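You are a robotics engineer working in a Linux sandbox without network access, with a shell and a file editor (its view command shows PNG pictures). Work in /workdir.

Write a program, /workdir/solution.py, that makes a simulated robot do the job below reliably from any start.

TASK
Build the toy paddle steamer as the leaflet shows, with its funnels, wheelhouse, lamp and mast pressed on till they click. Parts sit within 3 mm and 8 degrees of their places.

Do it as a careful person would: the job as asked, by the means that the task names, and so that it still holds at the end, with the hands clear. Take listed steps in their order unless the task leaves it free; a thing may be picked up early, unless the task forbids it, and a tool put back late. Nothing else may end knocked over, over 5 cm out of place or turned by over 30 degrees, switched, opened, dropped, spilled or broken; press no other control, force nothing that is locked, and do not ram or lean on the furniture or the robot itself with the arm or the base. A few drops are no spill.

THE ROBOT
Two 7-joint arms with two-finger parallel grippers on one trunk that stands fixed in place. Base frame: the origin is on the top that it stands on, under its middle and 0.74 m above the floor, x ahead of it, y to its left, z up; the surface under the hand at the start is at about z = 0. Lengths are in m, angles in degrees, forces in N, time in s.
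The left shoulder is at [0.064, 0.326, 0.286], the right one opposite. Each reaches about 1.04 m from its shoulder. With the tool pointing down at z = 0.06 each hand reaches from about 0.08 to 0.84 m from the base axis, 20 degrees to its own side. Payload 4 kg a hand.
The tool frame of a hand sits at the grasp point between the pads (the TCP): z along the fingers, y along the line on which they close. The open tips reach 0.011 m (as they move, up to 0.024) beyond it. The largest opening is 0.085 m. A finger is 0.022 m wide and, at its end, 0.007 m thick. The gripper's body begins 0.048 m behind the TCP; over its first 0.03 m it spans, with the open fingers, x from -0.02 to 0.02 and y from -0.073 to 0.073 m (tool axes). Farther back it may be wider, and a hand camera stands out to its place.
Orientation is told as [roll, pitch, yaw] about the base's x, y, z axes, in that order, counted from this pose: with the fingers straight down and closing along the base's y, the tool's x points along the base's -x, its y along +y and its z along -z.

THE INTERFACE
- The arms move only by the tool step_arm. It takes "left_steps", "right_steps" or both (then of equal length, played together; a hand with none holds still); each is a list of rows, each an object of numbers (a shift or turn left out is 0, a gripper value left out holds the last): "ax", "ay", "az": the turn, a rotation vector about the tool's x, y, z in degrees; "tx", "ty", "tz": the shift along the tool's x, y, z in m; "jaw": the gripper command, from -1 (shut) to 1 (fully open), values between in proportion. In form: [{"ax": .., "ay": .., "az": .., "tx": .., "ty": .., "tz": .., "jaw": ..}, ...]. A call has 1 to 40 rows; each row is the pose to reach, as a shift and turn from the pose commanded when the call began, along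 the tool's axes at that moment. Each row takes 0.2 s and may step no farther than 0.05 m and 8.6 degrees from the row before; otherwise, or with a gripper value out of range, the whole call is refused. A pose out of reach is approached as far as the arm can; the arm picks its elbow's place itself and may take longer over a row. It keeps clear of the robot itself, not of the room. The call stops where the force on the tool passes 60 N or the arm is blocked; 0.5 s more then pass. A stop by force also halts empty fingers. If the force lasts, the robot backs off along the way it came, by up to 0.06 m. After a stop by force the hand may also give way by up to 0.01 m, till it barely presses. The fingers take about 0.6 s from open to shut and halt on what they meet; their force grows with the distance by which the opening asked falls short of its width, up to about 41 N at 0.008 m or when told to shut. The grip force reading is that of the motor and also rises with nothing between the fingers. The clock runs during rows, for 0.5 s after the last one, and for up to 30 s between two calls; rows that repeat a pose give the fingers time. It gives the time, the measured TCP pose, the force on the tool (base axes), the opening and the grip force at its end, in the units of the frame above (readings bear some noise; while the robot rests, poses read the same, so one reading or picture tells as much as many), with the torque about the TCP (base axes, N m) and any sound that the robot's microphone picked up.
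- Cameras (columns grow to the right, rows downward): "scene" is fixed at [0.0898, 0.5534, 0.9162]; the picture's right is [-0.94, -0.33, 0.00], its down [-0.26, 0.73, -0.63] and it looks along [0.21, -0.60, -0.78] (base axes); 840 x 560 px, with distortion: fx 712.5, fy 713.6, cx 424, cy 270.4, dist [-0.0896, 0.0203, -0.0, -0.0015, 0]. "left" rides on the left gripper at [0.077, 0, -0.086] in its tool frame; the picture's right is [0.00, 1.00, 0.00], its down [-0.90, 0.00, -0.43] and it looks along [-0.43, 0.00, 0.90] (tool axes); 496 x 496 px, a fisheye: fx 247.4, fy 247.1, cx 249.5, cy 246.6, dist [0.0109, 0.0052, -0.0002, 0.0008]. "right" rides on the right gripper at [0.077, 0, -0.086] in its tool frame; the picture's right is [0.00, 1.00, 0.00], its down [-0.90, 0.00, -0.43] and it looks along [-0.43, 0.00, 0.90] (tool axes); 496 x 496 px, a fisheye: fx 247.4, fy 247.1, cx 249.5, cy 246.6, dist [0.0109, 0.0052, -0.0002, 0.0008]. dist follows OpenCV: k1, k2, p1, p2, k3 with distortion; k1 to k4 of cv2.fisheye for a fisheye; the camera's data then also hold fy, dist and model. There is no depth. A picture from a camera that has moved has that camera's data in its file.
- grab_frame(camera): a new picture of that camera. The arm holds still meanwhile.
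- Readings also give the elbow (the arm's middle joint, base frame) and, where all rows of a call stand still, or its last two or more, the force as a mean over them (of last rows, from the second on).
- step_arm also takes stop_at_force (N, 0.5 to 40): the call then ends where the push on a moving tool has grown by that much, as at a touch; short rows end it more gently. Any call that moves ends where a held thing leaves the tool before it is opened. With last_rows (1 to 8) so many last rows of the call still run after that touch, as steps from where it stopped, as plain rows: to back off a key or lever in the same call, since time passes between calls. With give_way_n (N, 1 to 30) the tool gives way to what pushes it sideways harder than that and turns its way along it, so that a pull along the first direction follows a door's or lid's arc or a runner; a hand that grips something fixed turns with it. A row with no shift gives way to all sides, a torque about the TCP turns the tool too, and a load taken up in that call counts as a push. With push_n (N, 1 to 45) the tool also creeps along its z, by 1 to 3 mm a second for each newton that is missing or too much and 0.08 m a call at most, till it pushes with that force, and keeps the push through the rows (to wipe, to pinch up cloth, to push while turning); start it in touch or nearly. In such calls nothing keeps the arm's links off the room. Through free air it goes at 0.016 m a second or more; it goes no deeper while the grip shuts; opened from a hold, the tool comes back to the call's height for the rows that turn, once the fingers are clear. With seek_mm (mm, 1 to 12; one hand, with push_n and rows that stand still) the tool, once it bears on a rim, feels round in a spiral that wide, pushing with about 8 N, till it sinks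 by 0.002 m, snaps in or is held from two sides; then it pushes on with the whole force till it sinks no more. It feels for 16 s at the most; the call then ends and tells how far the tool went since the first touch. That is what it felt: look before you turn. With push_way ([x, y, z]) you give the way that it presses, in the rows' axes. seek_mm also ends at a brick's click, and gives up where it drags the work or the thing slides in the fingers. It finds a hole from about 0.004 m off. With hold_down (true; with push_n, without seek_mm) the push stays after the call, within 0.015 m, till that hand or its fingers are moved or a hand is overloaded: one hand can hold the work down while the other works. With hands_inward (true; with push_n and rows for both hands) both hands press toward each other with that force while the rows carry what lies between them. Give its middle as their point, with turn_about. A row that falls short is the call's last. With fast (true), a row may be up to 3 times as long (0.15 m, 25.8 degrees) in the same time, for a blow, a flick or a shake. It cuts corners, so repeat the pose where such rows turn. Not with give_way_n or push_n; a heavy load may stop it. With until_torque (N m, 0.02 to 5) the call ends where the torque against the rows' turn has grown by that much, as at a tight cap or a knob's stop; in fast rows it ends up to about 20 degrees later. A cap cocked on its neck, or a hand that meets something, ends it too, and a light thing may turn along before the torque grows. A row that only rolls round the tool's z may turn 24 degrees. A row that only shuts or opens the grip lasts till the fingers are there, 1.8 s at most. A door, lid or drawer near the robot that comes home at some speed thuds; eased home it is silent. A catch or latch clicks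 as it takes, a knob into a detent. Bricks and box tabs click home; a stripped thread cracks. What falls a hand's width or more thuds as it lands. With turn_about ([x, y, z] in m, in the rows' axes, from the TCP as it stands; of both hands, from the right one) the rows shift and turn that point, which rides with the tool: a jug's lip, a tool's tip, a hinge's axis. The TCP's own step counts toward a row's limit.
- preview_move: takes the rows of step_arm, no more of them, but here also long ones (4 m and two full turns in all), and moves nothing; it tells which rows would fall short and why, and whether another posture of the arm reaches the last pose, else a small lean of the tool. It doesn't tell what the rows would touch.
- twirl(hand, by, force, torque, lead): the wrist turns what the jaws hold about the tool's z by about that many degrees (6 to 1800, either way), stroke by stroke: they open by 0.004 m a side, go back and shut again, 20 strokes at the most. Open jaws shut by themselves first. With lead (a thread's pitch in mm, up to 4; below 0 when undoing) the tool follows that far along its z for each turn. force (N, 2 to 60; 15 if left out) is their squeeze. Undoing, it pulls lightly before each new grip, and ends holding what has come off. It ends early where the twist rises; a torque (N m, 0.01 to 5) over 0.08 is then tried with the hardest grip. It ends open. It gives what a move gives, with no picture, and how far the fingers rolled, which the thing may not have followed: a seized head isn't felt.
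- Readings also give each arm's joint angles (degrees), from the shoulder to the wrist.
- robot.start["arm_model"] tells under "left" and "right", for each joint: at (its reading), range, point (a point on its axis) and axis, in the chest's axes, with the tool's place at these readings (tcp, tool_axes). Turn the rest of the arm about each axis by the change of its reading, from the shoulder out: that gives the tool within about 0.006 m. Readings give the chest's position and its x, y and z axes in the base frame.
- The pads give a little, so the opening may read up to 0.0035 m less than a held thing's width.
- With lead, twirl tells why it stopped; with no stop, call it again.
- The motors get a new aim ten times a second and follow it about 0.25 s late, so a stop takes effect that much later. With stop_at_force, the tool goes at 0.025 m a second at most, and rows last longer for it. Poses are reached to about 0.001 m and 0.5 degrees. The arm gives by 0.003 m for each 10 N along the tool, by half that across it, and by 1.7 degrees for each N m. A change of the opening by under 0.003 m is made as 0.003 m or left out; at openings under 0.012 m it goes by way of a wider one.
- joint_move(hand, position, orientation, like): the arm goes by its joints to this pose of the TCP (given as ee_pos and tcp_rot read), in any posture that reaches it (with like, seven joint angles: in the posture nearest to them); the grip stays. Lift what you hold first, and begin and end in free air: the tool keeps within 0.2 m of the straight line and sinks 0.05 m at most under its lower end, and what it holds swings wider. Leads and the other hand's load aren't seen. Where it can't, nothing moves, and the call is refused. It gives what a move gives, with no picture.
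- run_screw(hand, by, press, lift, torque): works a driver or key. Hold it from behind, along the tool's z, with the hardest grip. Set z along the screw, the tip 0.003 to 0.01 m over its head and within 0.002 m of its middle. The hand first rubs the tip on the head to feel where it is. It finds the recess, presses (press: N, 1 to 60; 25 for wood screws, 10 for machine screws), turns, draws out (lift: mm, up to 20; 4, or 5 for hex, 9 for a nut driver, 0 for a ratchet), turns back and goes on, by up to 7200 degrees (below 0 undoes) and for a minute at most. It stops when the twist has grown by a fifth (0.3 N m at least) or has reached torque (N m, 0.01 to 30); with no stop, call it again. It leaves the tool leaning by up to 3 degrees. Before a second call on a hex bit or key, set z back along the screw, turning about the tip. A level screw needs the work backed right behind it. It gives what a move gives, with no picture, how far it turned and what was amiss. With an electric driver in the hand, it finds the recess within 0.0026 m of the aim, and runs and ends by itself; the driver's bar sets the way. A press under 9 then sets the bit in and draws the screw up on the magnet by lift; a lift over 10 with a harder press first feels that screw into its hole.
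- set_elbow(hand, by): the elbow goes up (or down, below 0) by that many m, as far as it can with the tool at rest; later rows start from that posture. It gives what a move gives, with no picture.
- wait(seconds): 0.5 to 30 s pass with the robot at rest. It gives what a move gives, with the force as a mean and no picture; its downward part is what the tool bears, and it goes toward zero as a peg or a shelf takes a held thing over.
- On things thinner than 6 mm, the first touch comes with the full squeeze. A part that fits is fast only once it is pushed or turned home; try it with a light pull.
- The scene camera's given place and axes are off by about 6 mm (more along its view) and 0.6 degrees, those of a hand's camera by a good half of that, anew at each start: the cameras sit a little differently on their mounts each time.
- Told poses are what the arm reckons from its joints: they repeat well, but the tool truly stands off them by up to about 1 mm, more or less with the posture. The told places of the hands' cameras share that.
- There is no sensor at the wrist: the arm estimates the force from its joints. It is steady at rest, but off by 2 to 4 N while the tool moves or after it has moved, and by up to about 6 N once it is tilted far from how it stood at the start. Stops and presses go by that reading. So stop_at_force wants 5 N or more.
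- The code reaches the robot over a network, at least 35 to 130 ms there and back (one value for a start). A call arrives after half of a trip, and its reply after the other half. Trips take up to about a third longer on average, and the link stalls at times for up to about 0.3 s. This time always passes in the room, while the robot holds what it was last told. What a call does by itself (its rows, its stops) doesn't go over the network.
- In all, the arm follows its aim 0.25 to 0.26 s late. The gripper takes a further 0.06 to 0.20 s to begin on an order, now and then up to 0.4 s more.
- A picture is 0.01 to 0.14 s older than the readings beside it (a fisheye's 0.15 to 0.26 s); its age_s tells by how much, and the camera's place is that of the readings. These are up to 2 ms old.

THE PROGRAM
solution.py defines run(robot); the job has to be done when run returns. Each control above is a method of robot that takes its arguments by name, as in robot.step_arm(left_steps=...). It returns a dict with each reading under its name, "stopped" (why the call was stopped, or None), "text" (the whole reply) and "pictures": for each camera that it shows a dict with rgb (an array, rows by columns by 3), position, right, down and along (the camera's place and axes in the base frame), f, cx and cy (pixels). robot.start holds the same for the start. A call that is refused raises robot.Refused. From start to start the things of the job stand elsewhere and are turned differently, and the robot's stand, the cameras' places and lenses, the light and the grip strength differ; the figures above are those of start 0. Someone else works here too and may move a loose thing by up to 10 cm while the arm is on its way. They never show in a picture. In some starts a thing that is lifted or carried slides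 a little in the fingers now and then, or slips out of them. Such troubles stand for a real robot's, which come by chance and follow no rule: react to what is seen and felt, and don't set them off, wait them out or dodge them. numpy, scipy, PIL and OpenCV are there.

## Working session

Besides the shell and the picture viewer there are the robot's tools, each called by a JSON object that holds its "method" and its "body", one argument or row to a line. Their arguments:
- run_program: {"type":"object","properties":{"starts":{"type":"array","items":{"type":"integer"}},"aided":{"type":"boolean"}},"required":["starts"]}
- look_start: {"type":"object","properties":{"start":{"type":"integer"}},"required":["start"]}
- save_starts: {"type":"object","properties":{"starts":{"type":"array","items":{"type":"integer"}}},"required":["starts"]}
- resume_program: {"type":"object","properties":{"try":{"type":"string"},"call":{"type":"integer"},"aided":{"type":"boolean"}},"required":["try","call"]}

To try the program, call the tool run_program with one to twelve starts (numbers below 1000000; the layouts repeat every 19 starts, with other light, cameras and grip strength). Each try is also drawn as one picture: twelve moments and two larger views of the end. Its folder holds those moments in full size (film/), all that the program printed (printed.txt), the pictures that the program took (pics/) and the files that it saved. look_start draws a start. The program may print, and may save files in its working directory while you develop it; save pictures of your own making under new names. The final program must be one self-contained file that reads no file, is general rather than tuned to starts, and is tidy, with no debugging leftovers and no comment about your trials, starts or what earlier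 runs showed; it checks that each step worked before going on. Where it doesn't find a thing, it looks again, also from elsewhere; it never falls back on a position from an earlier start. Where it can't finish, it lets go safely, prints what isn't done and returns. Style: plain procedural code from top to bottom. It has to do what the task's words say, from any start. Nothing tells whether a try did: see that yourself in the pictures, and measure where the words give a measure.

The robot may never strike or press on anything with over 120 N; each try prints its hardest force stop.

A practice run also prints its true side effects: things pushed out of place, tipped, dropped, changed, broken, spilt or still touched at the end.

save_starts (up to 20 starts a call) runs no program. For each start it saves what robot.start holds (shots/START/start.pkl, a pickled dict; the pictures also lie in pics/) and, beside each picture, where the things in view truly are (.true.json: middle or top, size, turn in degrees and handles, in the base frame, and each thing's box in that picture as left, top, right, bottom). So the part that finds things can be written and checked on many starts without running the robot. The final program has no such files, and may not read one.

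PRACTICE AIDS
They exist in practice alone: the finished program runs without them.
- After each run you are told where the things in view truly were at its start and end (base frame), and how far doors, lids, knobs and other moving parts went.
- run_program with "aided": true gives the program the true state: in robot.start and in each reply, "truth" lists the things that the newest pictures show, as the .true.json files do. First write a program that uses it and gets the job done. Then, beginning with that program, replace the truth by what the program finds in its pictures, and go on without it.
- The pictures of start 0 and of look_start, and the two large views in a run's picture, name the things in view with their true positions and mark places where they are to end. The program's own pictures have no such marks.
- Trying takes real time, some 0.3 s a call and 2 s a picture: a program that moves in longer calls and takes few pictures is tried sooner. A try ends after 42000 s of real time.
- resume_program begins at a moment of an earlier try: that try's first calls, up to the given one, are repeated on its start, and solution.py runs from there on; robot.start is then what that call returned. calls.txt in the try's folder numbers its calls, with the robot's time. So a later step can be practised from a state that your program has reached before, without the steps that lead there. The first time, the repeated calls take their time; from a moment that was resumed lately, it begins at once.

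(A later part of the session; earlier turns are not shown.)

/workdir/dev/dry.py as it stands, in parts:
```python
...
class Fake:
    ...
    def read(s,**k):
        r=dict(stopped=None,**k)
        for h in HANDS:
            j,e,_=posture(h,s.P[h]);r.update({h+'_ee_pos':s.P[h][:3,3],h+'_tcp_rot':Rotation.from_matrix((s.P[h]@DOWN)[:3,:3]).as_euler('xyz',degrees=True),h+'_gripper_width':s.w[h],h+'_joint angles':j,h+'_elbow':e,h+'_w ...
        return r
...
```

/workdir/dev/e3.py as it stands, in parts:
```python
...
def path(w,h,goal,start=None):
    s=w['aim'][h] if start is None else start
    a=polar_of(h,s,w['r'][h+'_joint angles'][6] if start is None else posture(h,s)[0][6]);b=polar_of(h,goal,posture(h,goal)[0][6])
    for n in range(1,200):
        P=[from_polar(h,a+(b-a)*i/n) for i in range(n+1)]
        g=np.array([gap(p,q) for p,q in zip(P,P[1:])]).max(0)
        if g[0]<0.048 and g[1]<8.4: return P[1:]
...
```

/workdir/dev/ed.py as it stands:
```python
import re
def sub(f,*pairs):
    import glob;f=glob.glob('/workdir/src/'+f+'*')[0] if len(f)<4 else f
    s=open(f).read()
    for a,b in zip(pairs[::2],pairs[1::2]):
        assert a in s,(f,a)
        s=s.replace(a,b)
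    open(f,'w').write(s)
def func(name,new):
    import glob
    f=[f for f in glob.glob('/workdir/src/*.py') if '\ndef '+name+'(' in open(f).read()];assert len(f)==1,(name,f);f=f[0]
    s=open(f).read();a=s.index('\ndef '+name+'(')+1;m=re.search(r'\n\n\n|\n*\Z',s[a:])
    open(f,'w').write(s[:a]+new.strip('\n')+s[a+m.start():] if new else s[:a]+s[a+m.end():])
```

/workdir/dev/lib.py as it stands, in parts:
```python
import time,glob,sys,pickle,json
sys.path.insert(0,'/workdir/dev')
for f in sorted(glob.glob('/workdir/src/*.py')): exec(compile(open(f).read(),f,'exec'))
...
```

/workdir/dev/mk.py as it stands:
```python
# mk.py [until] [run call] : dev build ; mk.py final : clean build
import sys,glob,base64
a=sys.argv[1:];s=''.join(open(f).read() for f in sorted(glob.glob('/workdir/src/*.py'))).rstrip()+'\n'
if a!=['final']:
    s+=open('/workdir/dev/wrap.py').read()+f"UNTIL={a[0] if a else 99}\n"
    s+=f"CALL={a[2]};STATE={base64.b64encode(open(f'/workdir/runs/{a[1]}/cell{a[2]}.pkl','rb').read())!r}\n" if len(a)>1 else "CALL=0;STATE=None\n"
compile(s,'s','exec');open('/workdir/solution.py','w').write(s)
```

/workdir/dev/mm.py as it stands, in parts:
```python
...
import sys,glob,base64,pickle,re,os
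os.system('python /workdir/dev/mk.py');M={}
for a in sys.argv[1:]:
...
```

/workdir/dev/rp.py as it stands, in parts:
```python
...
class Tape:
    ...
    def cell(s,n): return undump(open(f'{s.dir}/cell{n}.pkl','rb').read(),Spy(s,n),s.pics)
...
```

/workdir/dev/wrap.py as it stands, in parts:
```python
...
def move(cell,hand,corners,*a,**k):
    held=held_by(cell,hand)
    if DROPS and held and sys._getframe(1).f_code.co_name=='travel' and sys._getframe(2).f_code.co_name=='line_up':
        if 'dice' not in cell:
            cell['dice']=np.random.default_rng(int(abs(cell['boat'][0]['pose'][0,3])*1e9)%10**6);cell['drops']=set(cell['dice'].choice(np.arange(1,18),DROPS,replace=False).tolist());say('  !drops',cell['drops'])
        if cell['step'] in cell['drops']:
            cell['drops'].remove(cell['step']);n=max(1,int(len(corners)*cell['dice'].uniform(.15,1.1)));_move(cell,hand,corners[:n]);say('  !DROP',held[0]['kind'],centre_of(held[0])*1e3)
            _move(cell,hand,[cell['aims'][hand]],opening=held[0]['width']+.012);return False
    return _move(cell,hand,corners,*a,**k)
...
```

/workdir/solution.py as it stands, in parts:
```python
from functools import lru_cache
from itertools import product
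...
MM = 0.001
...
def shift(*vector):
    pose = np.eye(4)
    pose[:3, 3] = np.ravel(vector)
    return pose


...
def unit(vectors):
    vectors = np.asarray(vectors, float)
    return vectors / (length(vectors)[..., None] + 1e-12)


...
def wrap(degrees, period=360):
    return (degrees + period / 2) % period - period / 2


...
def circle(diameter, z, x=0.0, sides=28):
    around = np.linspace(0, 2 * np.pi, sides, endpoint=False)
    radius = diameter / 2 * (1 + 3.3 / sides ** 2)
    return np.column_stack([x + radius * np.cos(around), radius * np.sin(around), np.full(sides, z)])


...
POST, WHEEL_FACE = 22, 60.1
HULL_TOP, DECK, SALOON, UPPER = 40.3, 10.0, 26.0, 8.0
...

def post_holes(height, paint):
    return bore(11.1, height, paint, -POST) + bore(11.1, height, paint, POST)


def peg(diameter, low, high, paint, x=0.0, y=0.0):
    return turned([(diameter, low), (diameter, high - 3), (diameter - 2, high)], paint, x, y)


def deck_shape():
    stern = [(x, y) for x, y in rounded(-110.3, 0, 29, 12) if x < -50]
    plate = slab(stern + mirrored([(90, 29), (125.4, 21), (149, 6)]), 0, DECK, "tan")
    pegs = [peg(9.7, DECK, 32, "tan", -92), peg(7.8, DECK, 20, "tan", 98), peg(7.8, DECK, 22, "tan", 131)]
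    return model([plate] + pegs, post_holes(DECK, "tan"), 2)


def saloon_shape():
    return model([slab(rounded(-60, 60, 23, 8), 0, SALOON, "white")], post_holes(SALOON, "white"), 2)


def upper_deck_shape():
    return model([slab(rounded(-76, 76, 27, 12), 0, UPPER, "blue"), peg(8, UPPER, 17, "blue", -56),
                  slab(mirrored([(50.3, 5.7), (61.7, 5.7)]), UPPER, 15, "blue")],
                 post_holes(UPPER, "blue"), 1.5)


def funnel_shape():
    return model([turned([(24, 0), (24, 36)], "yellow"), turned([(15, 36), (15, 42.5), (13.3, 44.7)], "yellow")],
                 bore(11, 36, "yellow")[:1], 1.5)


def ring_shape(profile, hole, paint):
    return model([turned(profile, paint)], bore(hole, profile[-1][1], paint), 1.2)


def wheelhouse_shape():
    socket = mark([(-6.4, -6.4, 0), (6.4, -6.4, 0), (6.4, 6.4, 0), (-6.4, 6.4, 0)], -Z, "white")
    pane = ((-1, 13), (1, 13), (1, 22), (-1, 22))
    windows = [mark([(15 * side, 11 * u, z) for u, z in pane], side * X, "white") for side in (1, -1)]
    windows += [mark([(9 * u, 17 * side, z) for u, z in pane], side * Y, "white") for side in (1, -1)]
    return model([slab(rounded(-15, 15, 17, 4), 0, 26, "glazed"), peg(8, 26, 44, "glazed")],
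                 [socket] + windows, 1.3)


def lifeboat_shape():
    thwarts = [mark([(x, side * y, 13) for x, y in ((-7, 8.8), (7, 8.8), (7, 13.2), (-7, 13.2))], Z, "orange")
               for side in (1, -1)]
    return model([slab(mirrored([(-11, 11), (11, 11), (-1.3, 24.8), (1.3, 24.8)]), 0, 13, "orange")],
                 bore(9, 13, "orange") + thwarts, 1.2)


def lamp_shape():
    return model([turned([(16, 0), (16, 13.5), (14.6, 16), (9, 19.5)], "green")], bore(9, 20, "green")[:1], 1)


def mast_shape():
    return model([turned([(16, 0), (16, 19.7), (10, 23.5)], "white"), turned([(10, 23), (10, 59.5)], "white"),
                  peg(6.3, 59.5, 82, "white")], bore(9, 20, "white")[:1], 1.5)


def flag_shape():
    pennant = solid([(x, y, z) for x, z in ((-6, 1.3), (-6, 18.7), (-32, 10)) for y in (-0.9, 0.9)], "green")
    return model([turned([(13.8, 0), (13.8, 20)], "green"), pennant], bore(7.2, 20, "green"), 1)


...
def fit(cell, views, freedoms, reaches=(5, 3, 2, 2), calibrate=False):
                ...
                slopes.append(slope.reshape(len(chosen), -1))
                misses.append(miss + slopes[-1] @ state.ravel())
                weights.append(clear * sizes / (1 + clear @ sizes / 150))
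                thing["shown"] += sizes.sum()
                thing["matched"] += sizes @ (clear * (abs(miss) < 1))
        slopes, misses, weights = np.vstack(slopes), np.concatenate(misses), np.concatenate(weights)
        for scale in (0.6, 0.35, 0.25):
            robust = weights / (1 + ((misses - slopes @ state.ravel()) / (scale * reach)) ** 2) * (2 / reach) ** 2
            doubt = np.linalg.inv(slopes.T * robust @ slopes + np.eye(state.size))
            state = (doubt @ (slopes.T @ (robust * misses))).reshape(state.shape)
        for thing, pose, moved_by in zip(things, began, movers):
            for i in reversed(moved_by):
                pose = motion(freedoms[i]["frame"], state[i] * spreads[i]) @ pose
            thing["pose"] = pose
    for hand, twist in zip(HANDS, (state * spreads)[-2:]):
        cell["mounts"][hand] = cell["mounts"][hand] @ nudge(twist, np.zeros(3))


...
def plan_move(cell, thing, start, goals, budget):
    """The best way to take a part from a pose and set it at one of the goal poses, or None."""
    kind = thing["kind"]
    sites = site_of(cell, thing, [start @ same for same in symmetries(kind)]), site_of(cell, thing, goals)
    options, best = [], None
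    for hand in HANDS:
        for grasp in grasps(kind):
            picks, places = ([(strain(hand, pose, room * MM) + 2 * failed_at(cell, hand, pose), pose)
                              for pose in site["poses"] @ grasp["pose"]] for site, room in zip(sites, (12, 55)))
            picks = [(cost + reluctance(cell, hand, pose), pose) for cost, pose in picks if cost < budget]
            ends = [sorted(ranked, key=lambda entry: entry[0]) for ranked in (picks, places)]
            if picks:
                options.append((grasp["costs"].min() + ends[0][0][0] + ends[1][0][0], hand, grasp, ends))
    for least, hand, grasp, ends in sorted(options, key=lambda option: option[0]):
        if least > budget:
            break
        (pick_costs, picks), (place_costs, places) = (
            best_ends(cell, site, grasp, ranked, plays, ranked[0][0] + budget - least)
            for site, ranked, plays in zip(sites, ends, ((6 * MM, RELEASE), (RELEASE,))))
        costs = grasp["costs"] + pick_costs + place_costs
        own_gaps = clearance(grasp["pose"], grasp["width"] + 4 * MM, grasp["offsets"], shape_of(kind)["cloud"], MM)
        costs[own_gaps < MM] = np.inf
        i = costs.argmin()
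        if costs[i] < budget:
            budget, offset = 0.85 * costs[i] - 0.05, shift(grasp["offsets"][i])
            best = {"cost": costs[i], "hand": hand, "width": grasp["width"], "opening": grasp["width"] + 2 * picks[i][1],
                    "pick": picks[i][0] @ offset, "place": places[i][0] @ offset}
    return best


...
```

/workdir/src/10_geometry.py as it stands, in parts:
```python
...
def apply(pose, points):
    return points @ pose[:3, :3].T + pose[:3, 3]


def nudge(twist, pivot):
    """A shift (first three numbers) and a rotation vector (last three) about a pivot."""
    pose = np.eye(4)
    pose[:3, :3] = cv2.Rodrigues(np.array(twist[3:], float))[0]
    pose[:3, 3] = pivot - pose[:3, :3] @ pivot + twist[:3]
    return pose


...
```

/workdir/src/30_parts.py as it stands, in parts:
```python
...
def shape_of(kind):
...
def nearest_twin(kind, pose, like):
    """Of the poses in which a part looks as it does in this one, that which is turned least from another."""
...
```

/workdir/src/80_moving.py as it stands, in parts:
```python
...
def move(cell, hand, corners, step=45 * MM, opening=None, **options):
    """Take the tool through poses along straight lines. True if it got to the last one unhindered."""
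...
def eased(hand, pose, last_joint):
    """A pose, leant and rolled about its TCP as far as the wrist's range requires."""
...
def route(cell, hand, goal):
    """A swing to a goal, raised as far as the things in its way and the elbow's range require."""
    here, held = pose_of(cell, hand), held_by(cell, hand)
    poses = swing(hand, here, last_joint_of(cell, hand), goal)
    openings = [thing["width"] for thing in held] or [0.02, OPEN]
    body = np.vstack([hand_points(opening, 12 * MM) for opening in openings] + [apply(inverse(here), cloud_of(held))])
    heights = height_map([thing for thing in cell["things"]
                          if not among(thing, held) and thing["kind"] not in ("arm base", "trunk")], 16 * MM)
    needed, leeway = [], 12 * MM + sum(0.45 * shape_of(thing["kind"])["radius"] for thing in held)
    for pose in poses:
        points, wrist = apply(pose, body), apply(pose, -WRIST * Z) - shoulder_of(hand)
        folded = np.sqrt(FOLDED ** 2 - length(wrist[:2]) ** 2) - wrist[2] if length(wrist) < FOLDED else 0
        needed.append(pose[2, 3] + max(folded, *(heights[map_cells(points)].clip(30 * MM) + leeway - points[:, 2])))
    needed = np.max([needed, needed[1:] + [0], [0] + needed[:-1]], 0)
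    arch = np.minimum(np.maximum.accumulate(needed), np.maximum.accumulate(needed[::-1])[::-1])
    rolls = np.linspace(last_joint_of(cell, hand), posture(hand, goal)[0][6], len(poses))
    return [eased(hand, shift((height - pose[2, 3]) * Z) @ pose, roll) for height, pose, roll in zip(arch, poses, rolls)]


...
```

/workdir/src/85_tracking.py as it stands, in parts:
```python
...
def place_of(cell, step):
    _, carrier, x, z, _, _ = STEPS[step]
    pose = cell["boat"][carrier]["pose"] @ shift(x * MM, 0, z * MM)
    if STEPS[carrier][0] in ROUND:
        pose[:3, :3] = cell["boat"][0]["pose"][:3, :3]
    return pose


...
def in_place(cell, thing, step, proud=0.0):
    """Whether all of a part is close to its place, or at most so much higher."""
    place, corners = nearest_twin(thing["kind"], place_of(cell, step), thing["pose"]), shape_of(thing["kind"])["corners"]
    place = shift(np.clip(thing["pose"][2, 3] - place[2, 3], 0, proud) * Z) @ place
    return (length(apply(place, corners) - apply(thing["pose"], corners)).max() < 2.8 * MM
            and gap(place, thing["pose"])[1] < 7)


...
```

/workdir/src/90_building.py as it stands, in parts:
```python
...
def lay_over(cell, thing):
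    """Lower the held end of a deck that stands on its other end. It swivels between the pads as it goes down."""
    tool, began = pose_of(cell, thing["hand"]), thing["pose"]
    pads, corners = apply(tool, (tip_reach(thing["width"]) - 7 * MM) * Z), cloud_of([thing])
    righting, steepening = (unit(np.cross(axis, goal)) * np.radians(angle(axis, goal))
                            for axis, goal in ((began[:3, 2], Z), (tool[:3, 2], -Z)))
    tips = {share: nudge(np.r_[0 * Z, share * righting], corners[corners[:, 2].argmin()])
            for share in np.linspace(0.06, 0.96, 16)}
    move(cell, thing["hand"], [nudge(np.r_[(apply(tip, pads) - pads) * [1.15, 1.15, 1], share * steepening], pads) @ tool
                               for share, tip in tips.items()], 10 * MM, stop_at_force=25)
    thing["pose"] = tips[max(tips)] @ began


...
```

```bash
cd /workdir && cp -r src data/src_v7 && cat > /tmp/e.py <<'EOF'
import sys;sys.path.insert(0,'/workdir/dev')
from ed import *
sub('10','from functools import lru_cache','''"""Builds the toy paddle steamer in the order of its leaflet.

The hands' cameras find the parts by their paints and edges. Each part is taken, measured in the fingers together
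with the boat, lowered over its peg, pressed if it has to click, and looked at again before the next one is begun.
A "thing" is a dict with a kind and a pose; the "cell" is a dict with the robot and all that is known of the table.
"""
from functools import lru_cache''')
func('mark','''
def mark(outline, normal):
    """The outline of a hole or a printed patch on a face."""
    outline = np.array(outline, float) * MM
    return {"edges": np.array([[a, b, normal, unit(outline.mean(0) - (a + b) / 2)]
                               for a, b in zip(outline, np.roll(outline, -1, 0))])}
''')
func('bore','''
def bore(diameter, height, x=0.0):
    return [mark(circle(diameter, 0, x), -Z), mark(circle(diameter, height, x), Z)]
''')
func('post_holes','''
def post_holes(height):
    return bore(11.1, height, -POST) + bore(11.1, height, POST)
''')
sub('30','post_holes(DECK, "tan")','post_holes(DECK)','post_holes(SALOON, "white")','post_holes(SALOON)',
'''UPPER, 15, "blue")],
                 post_holes(UPPER, "blue"), 1.5)''','UPPER, 15, "blue")], post_holes(UPPER), 1.5)',
'bore(11, 36, "yellow")','bore(11, 36)','bore(hole, profile[-1][1], paint)','bore(hole, profile[-1][1])',
', -Z, "white")',', -Z)','side * X, "white")','side * X)','side * Y, "white")','side * Y)',
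'''peg(8, 26, 44, "glazed")],
                 [socket] + windows, 1.3)''','peg(8, 26, 44, "glazed")], [socket] + windows, 1.3)',
'], Z, "orange")','], Z)','bore(9, 13, "orange")','bore(9, 13)','bore(9, 20, "green")','bore(9, 20)','bore(9, 20, "white")','bore(9, 20)','bore(7.2, 20, "green")','bore(7.2, 20)')
sub('55','''            doubt = np.linalg.inv(slopes.T * robust @ slopes + np.eye(state.size))
''','''            doubt = inverse(slopes.T * robust @ slopes + np.eye(state.size))
''')
sub('70','''            best = {"cost": costs[i], "hand": hand, "width": grasp["width"], "opening": grasp["width"] + 2 * picks[i][1],
                    "pick": picks[i][0] @ offset, "place": places[i][0] @ offset}
''','''            best = {"hand": hand, "width": grasp["width"], "opening": grasp["width"] + 2 * play,
                    "pick": pick @ shift(grasp["offsets"][i])}
''','budget, offset = 0.85 * costs[i] - 0.05, shift(grasp["offsets"][i])','budget, (pick, play) = 0.85 * costs[i] - 0.05, picks[i]',
'(pick_costs, picks), (place_costs, places) = (','(pick_costs, picks), (place_costs, _) = (')
EOF
python /tmp/e.py
python - <<'EOF'
import sys;sys.path.insert(0,'/workdir/dev')
from ed import *
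sub('/workdir/dev/mk.py',"if a!=['final']:\n","if a!=['final']:\n    s=s.replace('(place_costs, _)','(place_costs, places)').replace('best = {\"hand\": hand,','best = {\"cost\": costs[i], \"place\": places[i][0] @ shift(grasp[\"offsets\"][i]), \"hand\": hand,')\n")
EOF
cat dev/lib.py | head -30; cat dev/dry.py; awk 'length>120 {print FILENAME": "FNR": "length}' src/*; python dev/mk.py final; python -m pyflakes solution.py; python -m pycodestyle --max-line-length=120 solution.py | head
```

```text
import time,glob,sys,pickle,json
sys.path.insert(0,'/workdir/dev')
for f in sorted(glob.glob('/workdir/src/*.py')): exec(compile(open(f).read(),f,'exec'))
from show import sheet
np.set_printoptions(precision=2,suppress=True,linewidth=190)
NAMES={'paddle wheel axle':'axle','main deck':'main deck','boat saloon':'saloon','upper deck':'upper deck','funnel top':'funnel top','wheelhouse roof':'roof','lifeboat':'lifeboat','lifebuoy ring':'ring','cargo barrel':'barrel','boat flag':'flag','boat funnel':'funnel','boat wheelhouse':'wheelhouse','boat lamp':'lamp','boat mast':'mast'}
def truth(s):
    seen={}
    for c in ('scene','left','right'):
        for t in json.load(open(f'/workdir/shots/{s}/pics/000_{c}.true.json'))['things']:
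            if t['name'] in NAMES: seen[(t['name'],tuple(t['centre']))]=t
    out=[]
    for t in seen.values():
        k=NAMES[t['name']]
        if k=='ring': k='orange ring' if t['centre'][1]>0 else 'white ring'
        out.append(dict(t,kind=k))
    return out
def survey_views(s):
    return [view_of(p,p['cam'],p['reading']) for p in pickle.load(open(f'/workdir/data/survey{s}.pkl','rb'))]
def zoom(view,camera,t,half,n=300,label='',pts=None,gain=1.25):
    o=camera[:3,3];a=unit(t-o);r=np.cross(a,Z)
    r=unit(r) if length(r)>.15 else unit(camera[:3,0]-a*(a@camera[:3,0]));d=np.cross(a,r)
    u,v=np.meshgrid(np.linspace(-half,half,n),np.linspace(-half,half,n))
    im=np.clip(sample(view['rgb'],project(view,camera,t+u[...,None]*r+v[...,None]*d),cv2.INTER_CUBIC)*gain,0,255).astype(np.uint8)
    for P,col in zip(pts or [],[(0,255,255),(255,0,255),(0,255,0),(255,255,0)]*9):
        q=P-o;D=length(t-o)
        for x,y in zip((q@r/(q@a)*D/half+1)*(n-1)/2,(q@d/(q@a)*D/half+1)*(n-1)/2):
            if 0<=x<n-1 and 0<=y<n-1: im[int(x*0+y+.5),int(x+.5)]=col;im[int(y+.5),int(x+.5)-1]=col
    cv2.putText(im,str(label),(3,12),0,0.42,(0,0,0),3);cv2.putText(im,str(label),(3,12),0,0.42,(255,255,255),1)
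    return im
# dry.py <layouts> : kinematic dry run without pictures
exec(open('/workdir/dev/lib.py').read())
from scipy.spatial import cKDTree
import resource
class Refused(Exception): pass
class Fake:
    Refused=Refused
    def __init__(s):
        s.P={h:tool_at(h,*OVER_BOARD[-1]) if h=='right' else parking(h,0,24) for h in HANDS};s.w={h:OPEN for h in HANDS};s.start=s.read();s.reset()
    def reset(s): s.arm=s.hand=s.thing=1;s.rows=0;s.bad=0;s.who=''
    def read(s,**k):
        r=dict(stopped=None,**k)
        for h in HANDS:
            j,e,_=posture(h,s.P[h]);r.update({h+'_ee_pos':s.P[h][:3,3],h+'_tcp_rot':Rotation.from_matrix((s.P[h]@DOWN)[:3,:3]).as_euler('xyz',degrees=True),h+'_gripper_width':s.w[h],h+'_joint angles':j,h+'_elbow':e,h+'_wrist_force':[0,0,0]})
        return r
    def wait(s,**k): return s.read()
    set_elbow=wait
    def step_arm(s,**k):
        h='left' if 'left_steps' in k else 'right';P=s.P[h];o=OTHER[h];c=s.cell;fr=sys._getframe(3).f_code.co_name
        tr=cKDTree(apply(s.P[o],hand_points(round(s.w[o],3),10*MM)));held=held_by(c,h)
        oth=[t for t in c['things'] if not among(t,held) and 'halo' not in t];T=cKDTree(cloud_of(oth)) if fr in('travel','park','look_across') else None
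        for r in k[h+'_steps']:
            s.P[h]=P@nudge(np.r_[r['tx'],r['ty'],r['tz'],np.radians([r['ax'],r['ay'],r['az']])],0*Z);s.rows+=1
            if 'jaw' in r: s.w[h]=(r['jaw']+1)/2*OPEN+(10*MM if fr=='set_fingers' and sys._getframe(4).f_code.co_name=='take' else 0)
            s.arm=min(s.arm,apart(*(arm_balls(q,s.P[q],s.w[q]) for q in HANDS)));Q=apply(s.P[h],hand_points(round(s.w[h],3),10*MM));s.hand=min(s.hand,tr.query(Q,distance_upper_bound=.1)[0].min())
            if VERB and apart(*(arm_balls(q,s.P[q],s.w[q]) for q in HANDS))<.01: print('     arms',fr,h,k[h+'_steps'].index(r),s.P[h][:3,3]*1e3,s.P[o][:3,3]*1e3,s.arm)
            j=posture(h,s.P[h])[0];b=bool(j[3]>145 or j[3]<3 or abs(j[5])>117 or abs(j[6])>175);s.bad+=b
            if b and VERB and s.bad%4==1: print('     bad',fr,h,s.P[h][:3,3]*1e3,j.round())
            if T is not None:
                d=T.query(Q,distance_upper_bound=.03)[0].min()
                if d<s.thing: s.thing=d;s.who=fr
                if d<.004 and VERB: print('     near',fr,h,k[h+'_steps'].index(r),len(k[h+'_steps']),d*1e3,Q[T.query(Q)[0].argmin()]*1e3,hand_points(round(s.w[h],3),10*MM)[T.query(Q)[0].argmin()]*1e3)
        return s.read(heard='snap' if fr=='press' else None)
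def look(cell,h): return {'told':pose_of(cell,h)@cell['lenses'][h][1]}
def fit(*a,**k): pass
check_neighbours=right_way_round=fit
def track_boat(*a): return 1
def presence(*a): return 1
def look_closely(*a): return True
def survey_again(*a): OUT.append('SURVEY')
_la,_ps,_sa=look_across,plan_step,start_afresh
def start_afresh(*a): OUT.append('AFRESH');_sa(*a)
def look_across(cell,h,pts,eyes):
    v=_la(cell,h,pts,eyes);m=pts.mean(0);e=v['told'][:3,3];seen=in_sight(dict(cell['lenses'][h][0],hands={q:(pose_of(cell,q),width_of(cell,q)) for q in HANDS}),v['told'],pts,cell['things']).mean()
    OUT.append(f"obs({seen:.2f},{length(e-m)*100:.0f}cm,{angle(e-m,eyes[0]-m) if eyes else 0:.0f})");return v
def plan_step(cell,t,step):
    p=_ps(cell,t,step);x=(f"{t['kind'][:4]}:{p['hand'][0]}{p['cost']:.1f}({angle(p['pick'][:3,2],-Z):.0f},{angle(p['place'][:3,2],-Z):.0f})"+('' if p['direct'] else f"->{(p['place'][:2,3]*1e3).round()}") if p else 'NONE')
    if OUT[-1:]!=[x]: OUT.append(x)
    return p
_ao,_pf=axle_offset,poise_fingertips
def axle_offset(cell): cell['boat'][1]['matched']=1;_ao(cell);return ANS.pop(0)
def poise_fingertips(cell,t,*a):
    h,p=_pf(cell,t,*a);OUT.append(h and f"{h} {heading(p[:3,0]):.0f} s{strain(h,p):.1f} c{crowding(cell,site_of(cell,t,[t['pose']]),p,0,np.zeros((1,3)),0)[0]:.1f}");return h,p
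V=survey_views(0);LENSES={v['hand']:(dict(v,rgb=None),inverse(v['hands'][v['hand']][0])@v['told']) for v in V};del V
for s in sys.argv[1:]:
    s,*ONLY=map(int,s.split(':'));VERB=bool(ONLY)
    t0=time.time();R=Fake();cell=R.cell=new_cell(R);old=pickle.load(open(f'/workdir/data/cell{s}.pkl','rb'));cell.update(things=[dict(t,views=[],pose=rest(old,t['kind'],t['pose']) if 'halo' not in t and lean_of(t)<4 else t['pose']) for t in old['things']],board=old['board'],lenses=LENSES);cell['boat']={0:the(cell,'hull')};print('==',s);rows=0
    for step in range(1,18):
        if ONLY and step not in ONLY:
            t=min(loose_parts(cell,[STEPS[step][0]]),key=lambda t:gap(t['pose'],place_of(cell,step))[0]);t['pose']=place_of(cell,step);cell['boat'][step]=t;continue
        OUT=[];R.reset();ok=do_step(cell,step);rows+=R.rows;o=[x for x in OUT if x.startswith('obs')]
        weak=not o or float(o[-1][4:8])<.2 or int(o[-1].split(',')[1][:-2])>31 or not 35<int(o[-1].split(',')[2][:-1])<145
        if VERB or not ok or weak or R.arm<.021 or R.thing<.008 or R.bad or len(OUT)>3: print(' ',step,'' if ok else 'FAIL',*OUT[:12],f"arm{R.arm*1e3:.0f} hand{R.hand*1e3:.0f} thing{R.thing*1e3:.0f}{R.who} bad{R.bad}")
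        if not ok: break
    for side in (1,-1):
        OUT=[];R.reset();ANS=[.004*side,0];centre_axle(cell);print('  axle',side,*OUT,f"arm{R.arm*1e3:.0f} hand{R.hand*1e3:.0f} thing{R.thing*1e3:.0f}{R.who} bad{R.bad}")
    print('  rows',rows,'t',round(time.time()-t0),'MB',resource.getrusage(0).ru_maxrss//1024,flush=True)
src/80_moving.py: 103: 121
src/85_tracking.py: 40: 121
src/90_building.py: 129: 121
python3.13: No module named pyflakes
python3.13: No module named pycodestyle
```

```bash
cd /workdir && cat > /tmp/e.py <<'EOF'
import sys;sys.path.insert(0,'/workdir/dev')
from ed import *
sub('/workdir/dev/lib.py',"exec(compile(open(f).read(),f,'exec'))","""exec(compile(open(f).read().replace('(place_costs, _)','(place_costs, places)').replace('best = {"hand": hand,','best = {"cost": costs[i], "place": places[i][0] @ shift(grasp["offsets"][i]), "hand": hand,'),f,'exec'))
def the(cell,kind): return [t for t in cell['things'] if t['kind']==kind][0]""")
sub('80','''    return [eased(hand, shift((height - pose[2, 3]) * Z) @ pose, roll) for height, pose, roll in zip(arch, poses, rolls)]''',
'''    return [eased(hand, shift((z - pose[2, 3]) * Z) @ pose, roll) for z, pose, roll in zip(arch, poses, rolls)]''')
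sub('85','''    place, corners = nearest_twin(thing["kind"], place_of(cell, step), thing["pose"]), shape_of(thing["kind"])["corners"]
''','''    corners = shape_of(thing["kind"])["corners"]
    place = nearest_twin(thing["kind"], place_of(cell, step), thing["pose"])
''')
sub('90','''    move(cell, thing["hand"], [nudge(np.r_[(apply(tip, pads) - pads) * [1.15, 1.15, 1], share * steepening], pads) @ tool
                               for share, tip in tips.items()], 10 * MM, stop_at_force=25)
''','''    arc = [nudge(np.r_[(apply(tip, pads) - pads) * [1.15, 1.15, 1], share * steepening], pads) @ tool
           for share, tip in tips.items()]
    move(cell, thing["hand"], arc, 10 * MM, stop_at_force=25)
''')
EOF
python /tmp/e.py; ls runs | tail -45 | tr '\n' ' '; for r in runs/021*; do echo $r $(grep -h "^STEP" $r/log.txt | awk '{print $2":"$(NF-2)}' | tr '\n' ' '); done; (OMP_NUM_THREADS=1 timeout 500 python dev/dry.py 3 | cut -c1-200) 
```

```text
017_start110 017_start111 017_start112 017_start113 017_start114 017_start115 017_start116 017_start117 018_start108 019_start108 020_start108 021_start118 021_start119 021_start120 021_start121 021_start122 021_start123 021_start124 021_start125 021_start126 021_start127 022_start128 022_start129 022_start130 022_start131 022_start132 022_start133 022_start134 022_start135 022_start136 022_start137 023_start130 024_start134 025_start131 026_start131 027_start133 028_start138 028_start139 029_start139 030_start139 031_start139 032_start139 033_start139 034_start139 035_start139 runs/021_start118 1:39 2:61 3:83 4:108 5:131 6:164 7:199 8:222 9:293 10:330 11:403 12:427 13:482 14:504 15:527 16:624 17:670 0:695
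runs/021_start119 1:38 2:73 3:144 4:165 5:187 6:217 7:252 8:274 9:296 10:343 11:365 12:387 13:439 14:460 15:483 16:504 17:538 0:563
runs/021_start120 1:38 2:71 3:94 4:114 5:139 6:170 7:199 8:258 9:279 10:330 11:352 12:384 13:423 14:444 15:466 16:492 17:534 0:563
runs/021_start121 1:39 2:62 3:85 4:107 5:129 6:163 7:195 8:221 9:281 10:316 11:339 12:362 13:415 14:437 15:459 16:481 17:514 0:546
runs/021_start122 1:39 2:63 3:85 4:107 5:132 6:166 7:194 8:222 9:249 10:289 11:311 12:334 13:379 14:400 15:423 16:506 17:548 0:578
runs/021_start123 1:38 2:61 3:84 4:106 5:128 6:163 7:192 8:248 9:308 10:343 11:366 12:388 13:438 14:459 15:484 16:505 17:535 0:560
runs/021_start124 1:38 2:72 3:95 4:117 5:139 6:174 7:207 8:230 9:257 10:306 11:334 12:356 13:392 14:417 15:444 16:465 17:508 0:540
runs/021_start125 1:38 2:60 3:82 4:103 5:125 6:158 7:190 8:212 9:234 10:272 11:295 12:317 13:349 14:376 15:398 16:419 17:466 0:496
runs/021_start126 1:38 2:61 3:85 4:107 5:129 6:157 7:191 8:214 9:242 10:278 11:301 12:324 13:368 14:389 15:411 16:432 17:474 0:504
runs/021_start127 1:39 2:71 3:97 4:119 0:303
== 3
  9  whee:l2.1(8,8)->[314. 271.] whee:l1.6(8,8)->[314. 271.] whee:r4.3(22,68) whee:r3.8(22,68) obs(0.40,18cm,128) arm55 hand70 thing18travel bad0
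  15  barr:r1.4(0,0) barr:r0.9(0,0) obs(0.29,25cm,88) arm37 hand59 thing7travel bad0
  axle 1 obs(0.38,17cm,0) obs(0.28,27cm,72) right -0 s0.5 c1.7 obs(0.50,27cm,0) obs(0.30,19cm,53) arm51 hand56 thing7travel bad0
  axle -1 obs(0.50,27cm,0) obs(0.30,19cm,53) right 180 s0.4 c1.7 obs(0.50,27cm,0) obs(0.30,19cm,53) arm29 hand32 thing11travel bad0
  rows 1882 t 304 MB 157
```

```bash
cd /workdir && python - <<'EOF'
import sys;sys.path.insert(0,'/workdir/dev')
from ed import *
sub('/workdir/dev/wrap.py',"DROPS,replace=False).tolist());","DROPS,replace=False).tolist())|ALWAYS;","DROPS=0\n","DROPS=0;ALWAYS=set()\n")
EOF
python dev/mk.py && echo "DROPS=2;ALWAYS={16,17}" >> solution.py
```

```text
(no output)
```

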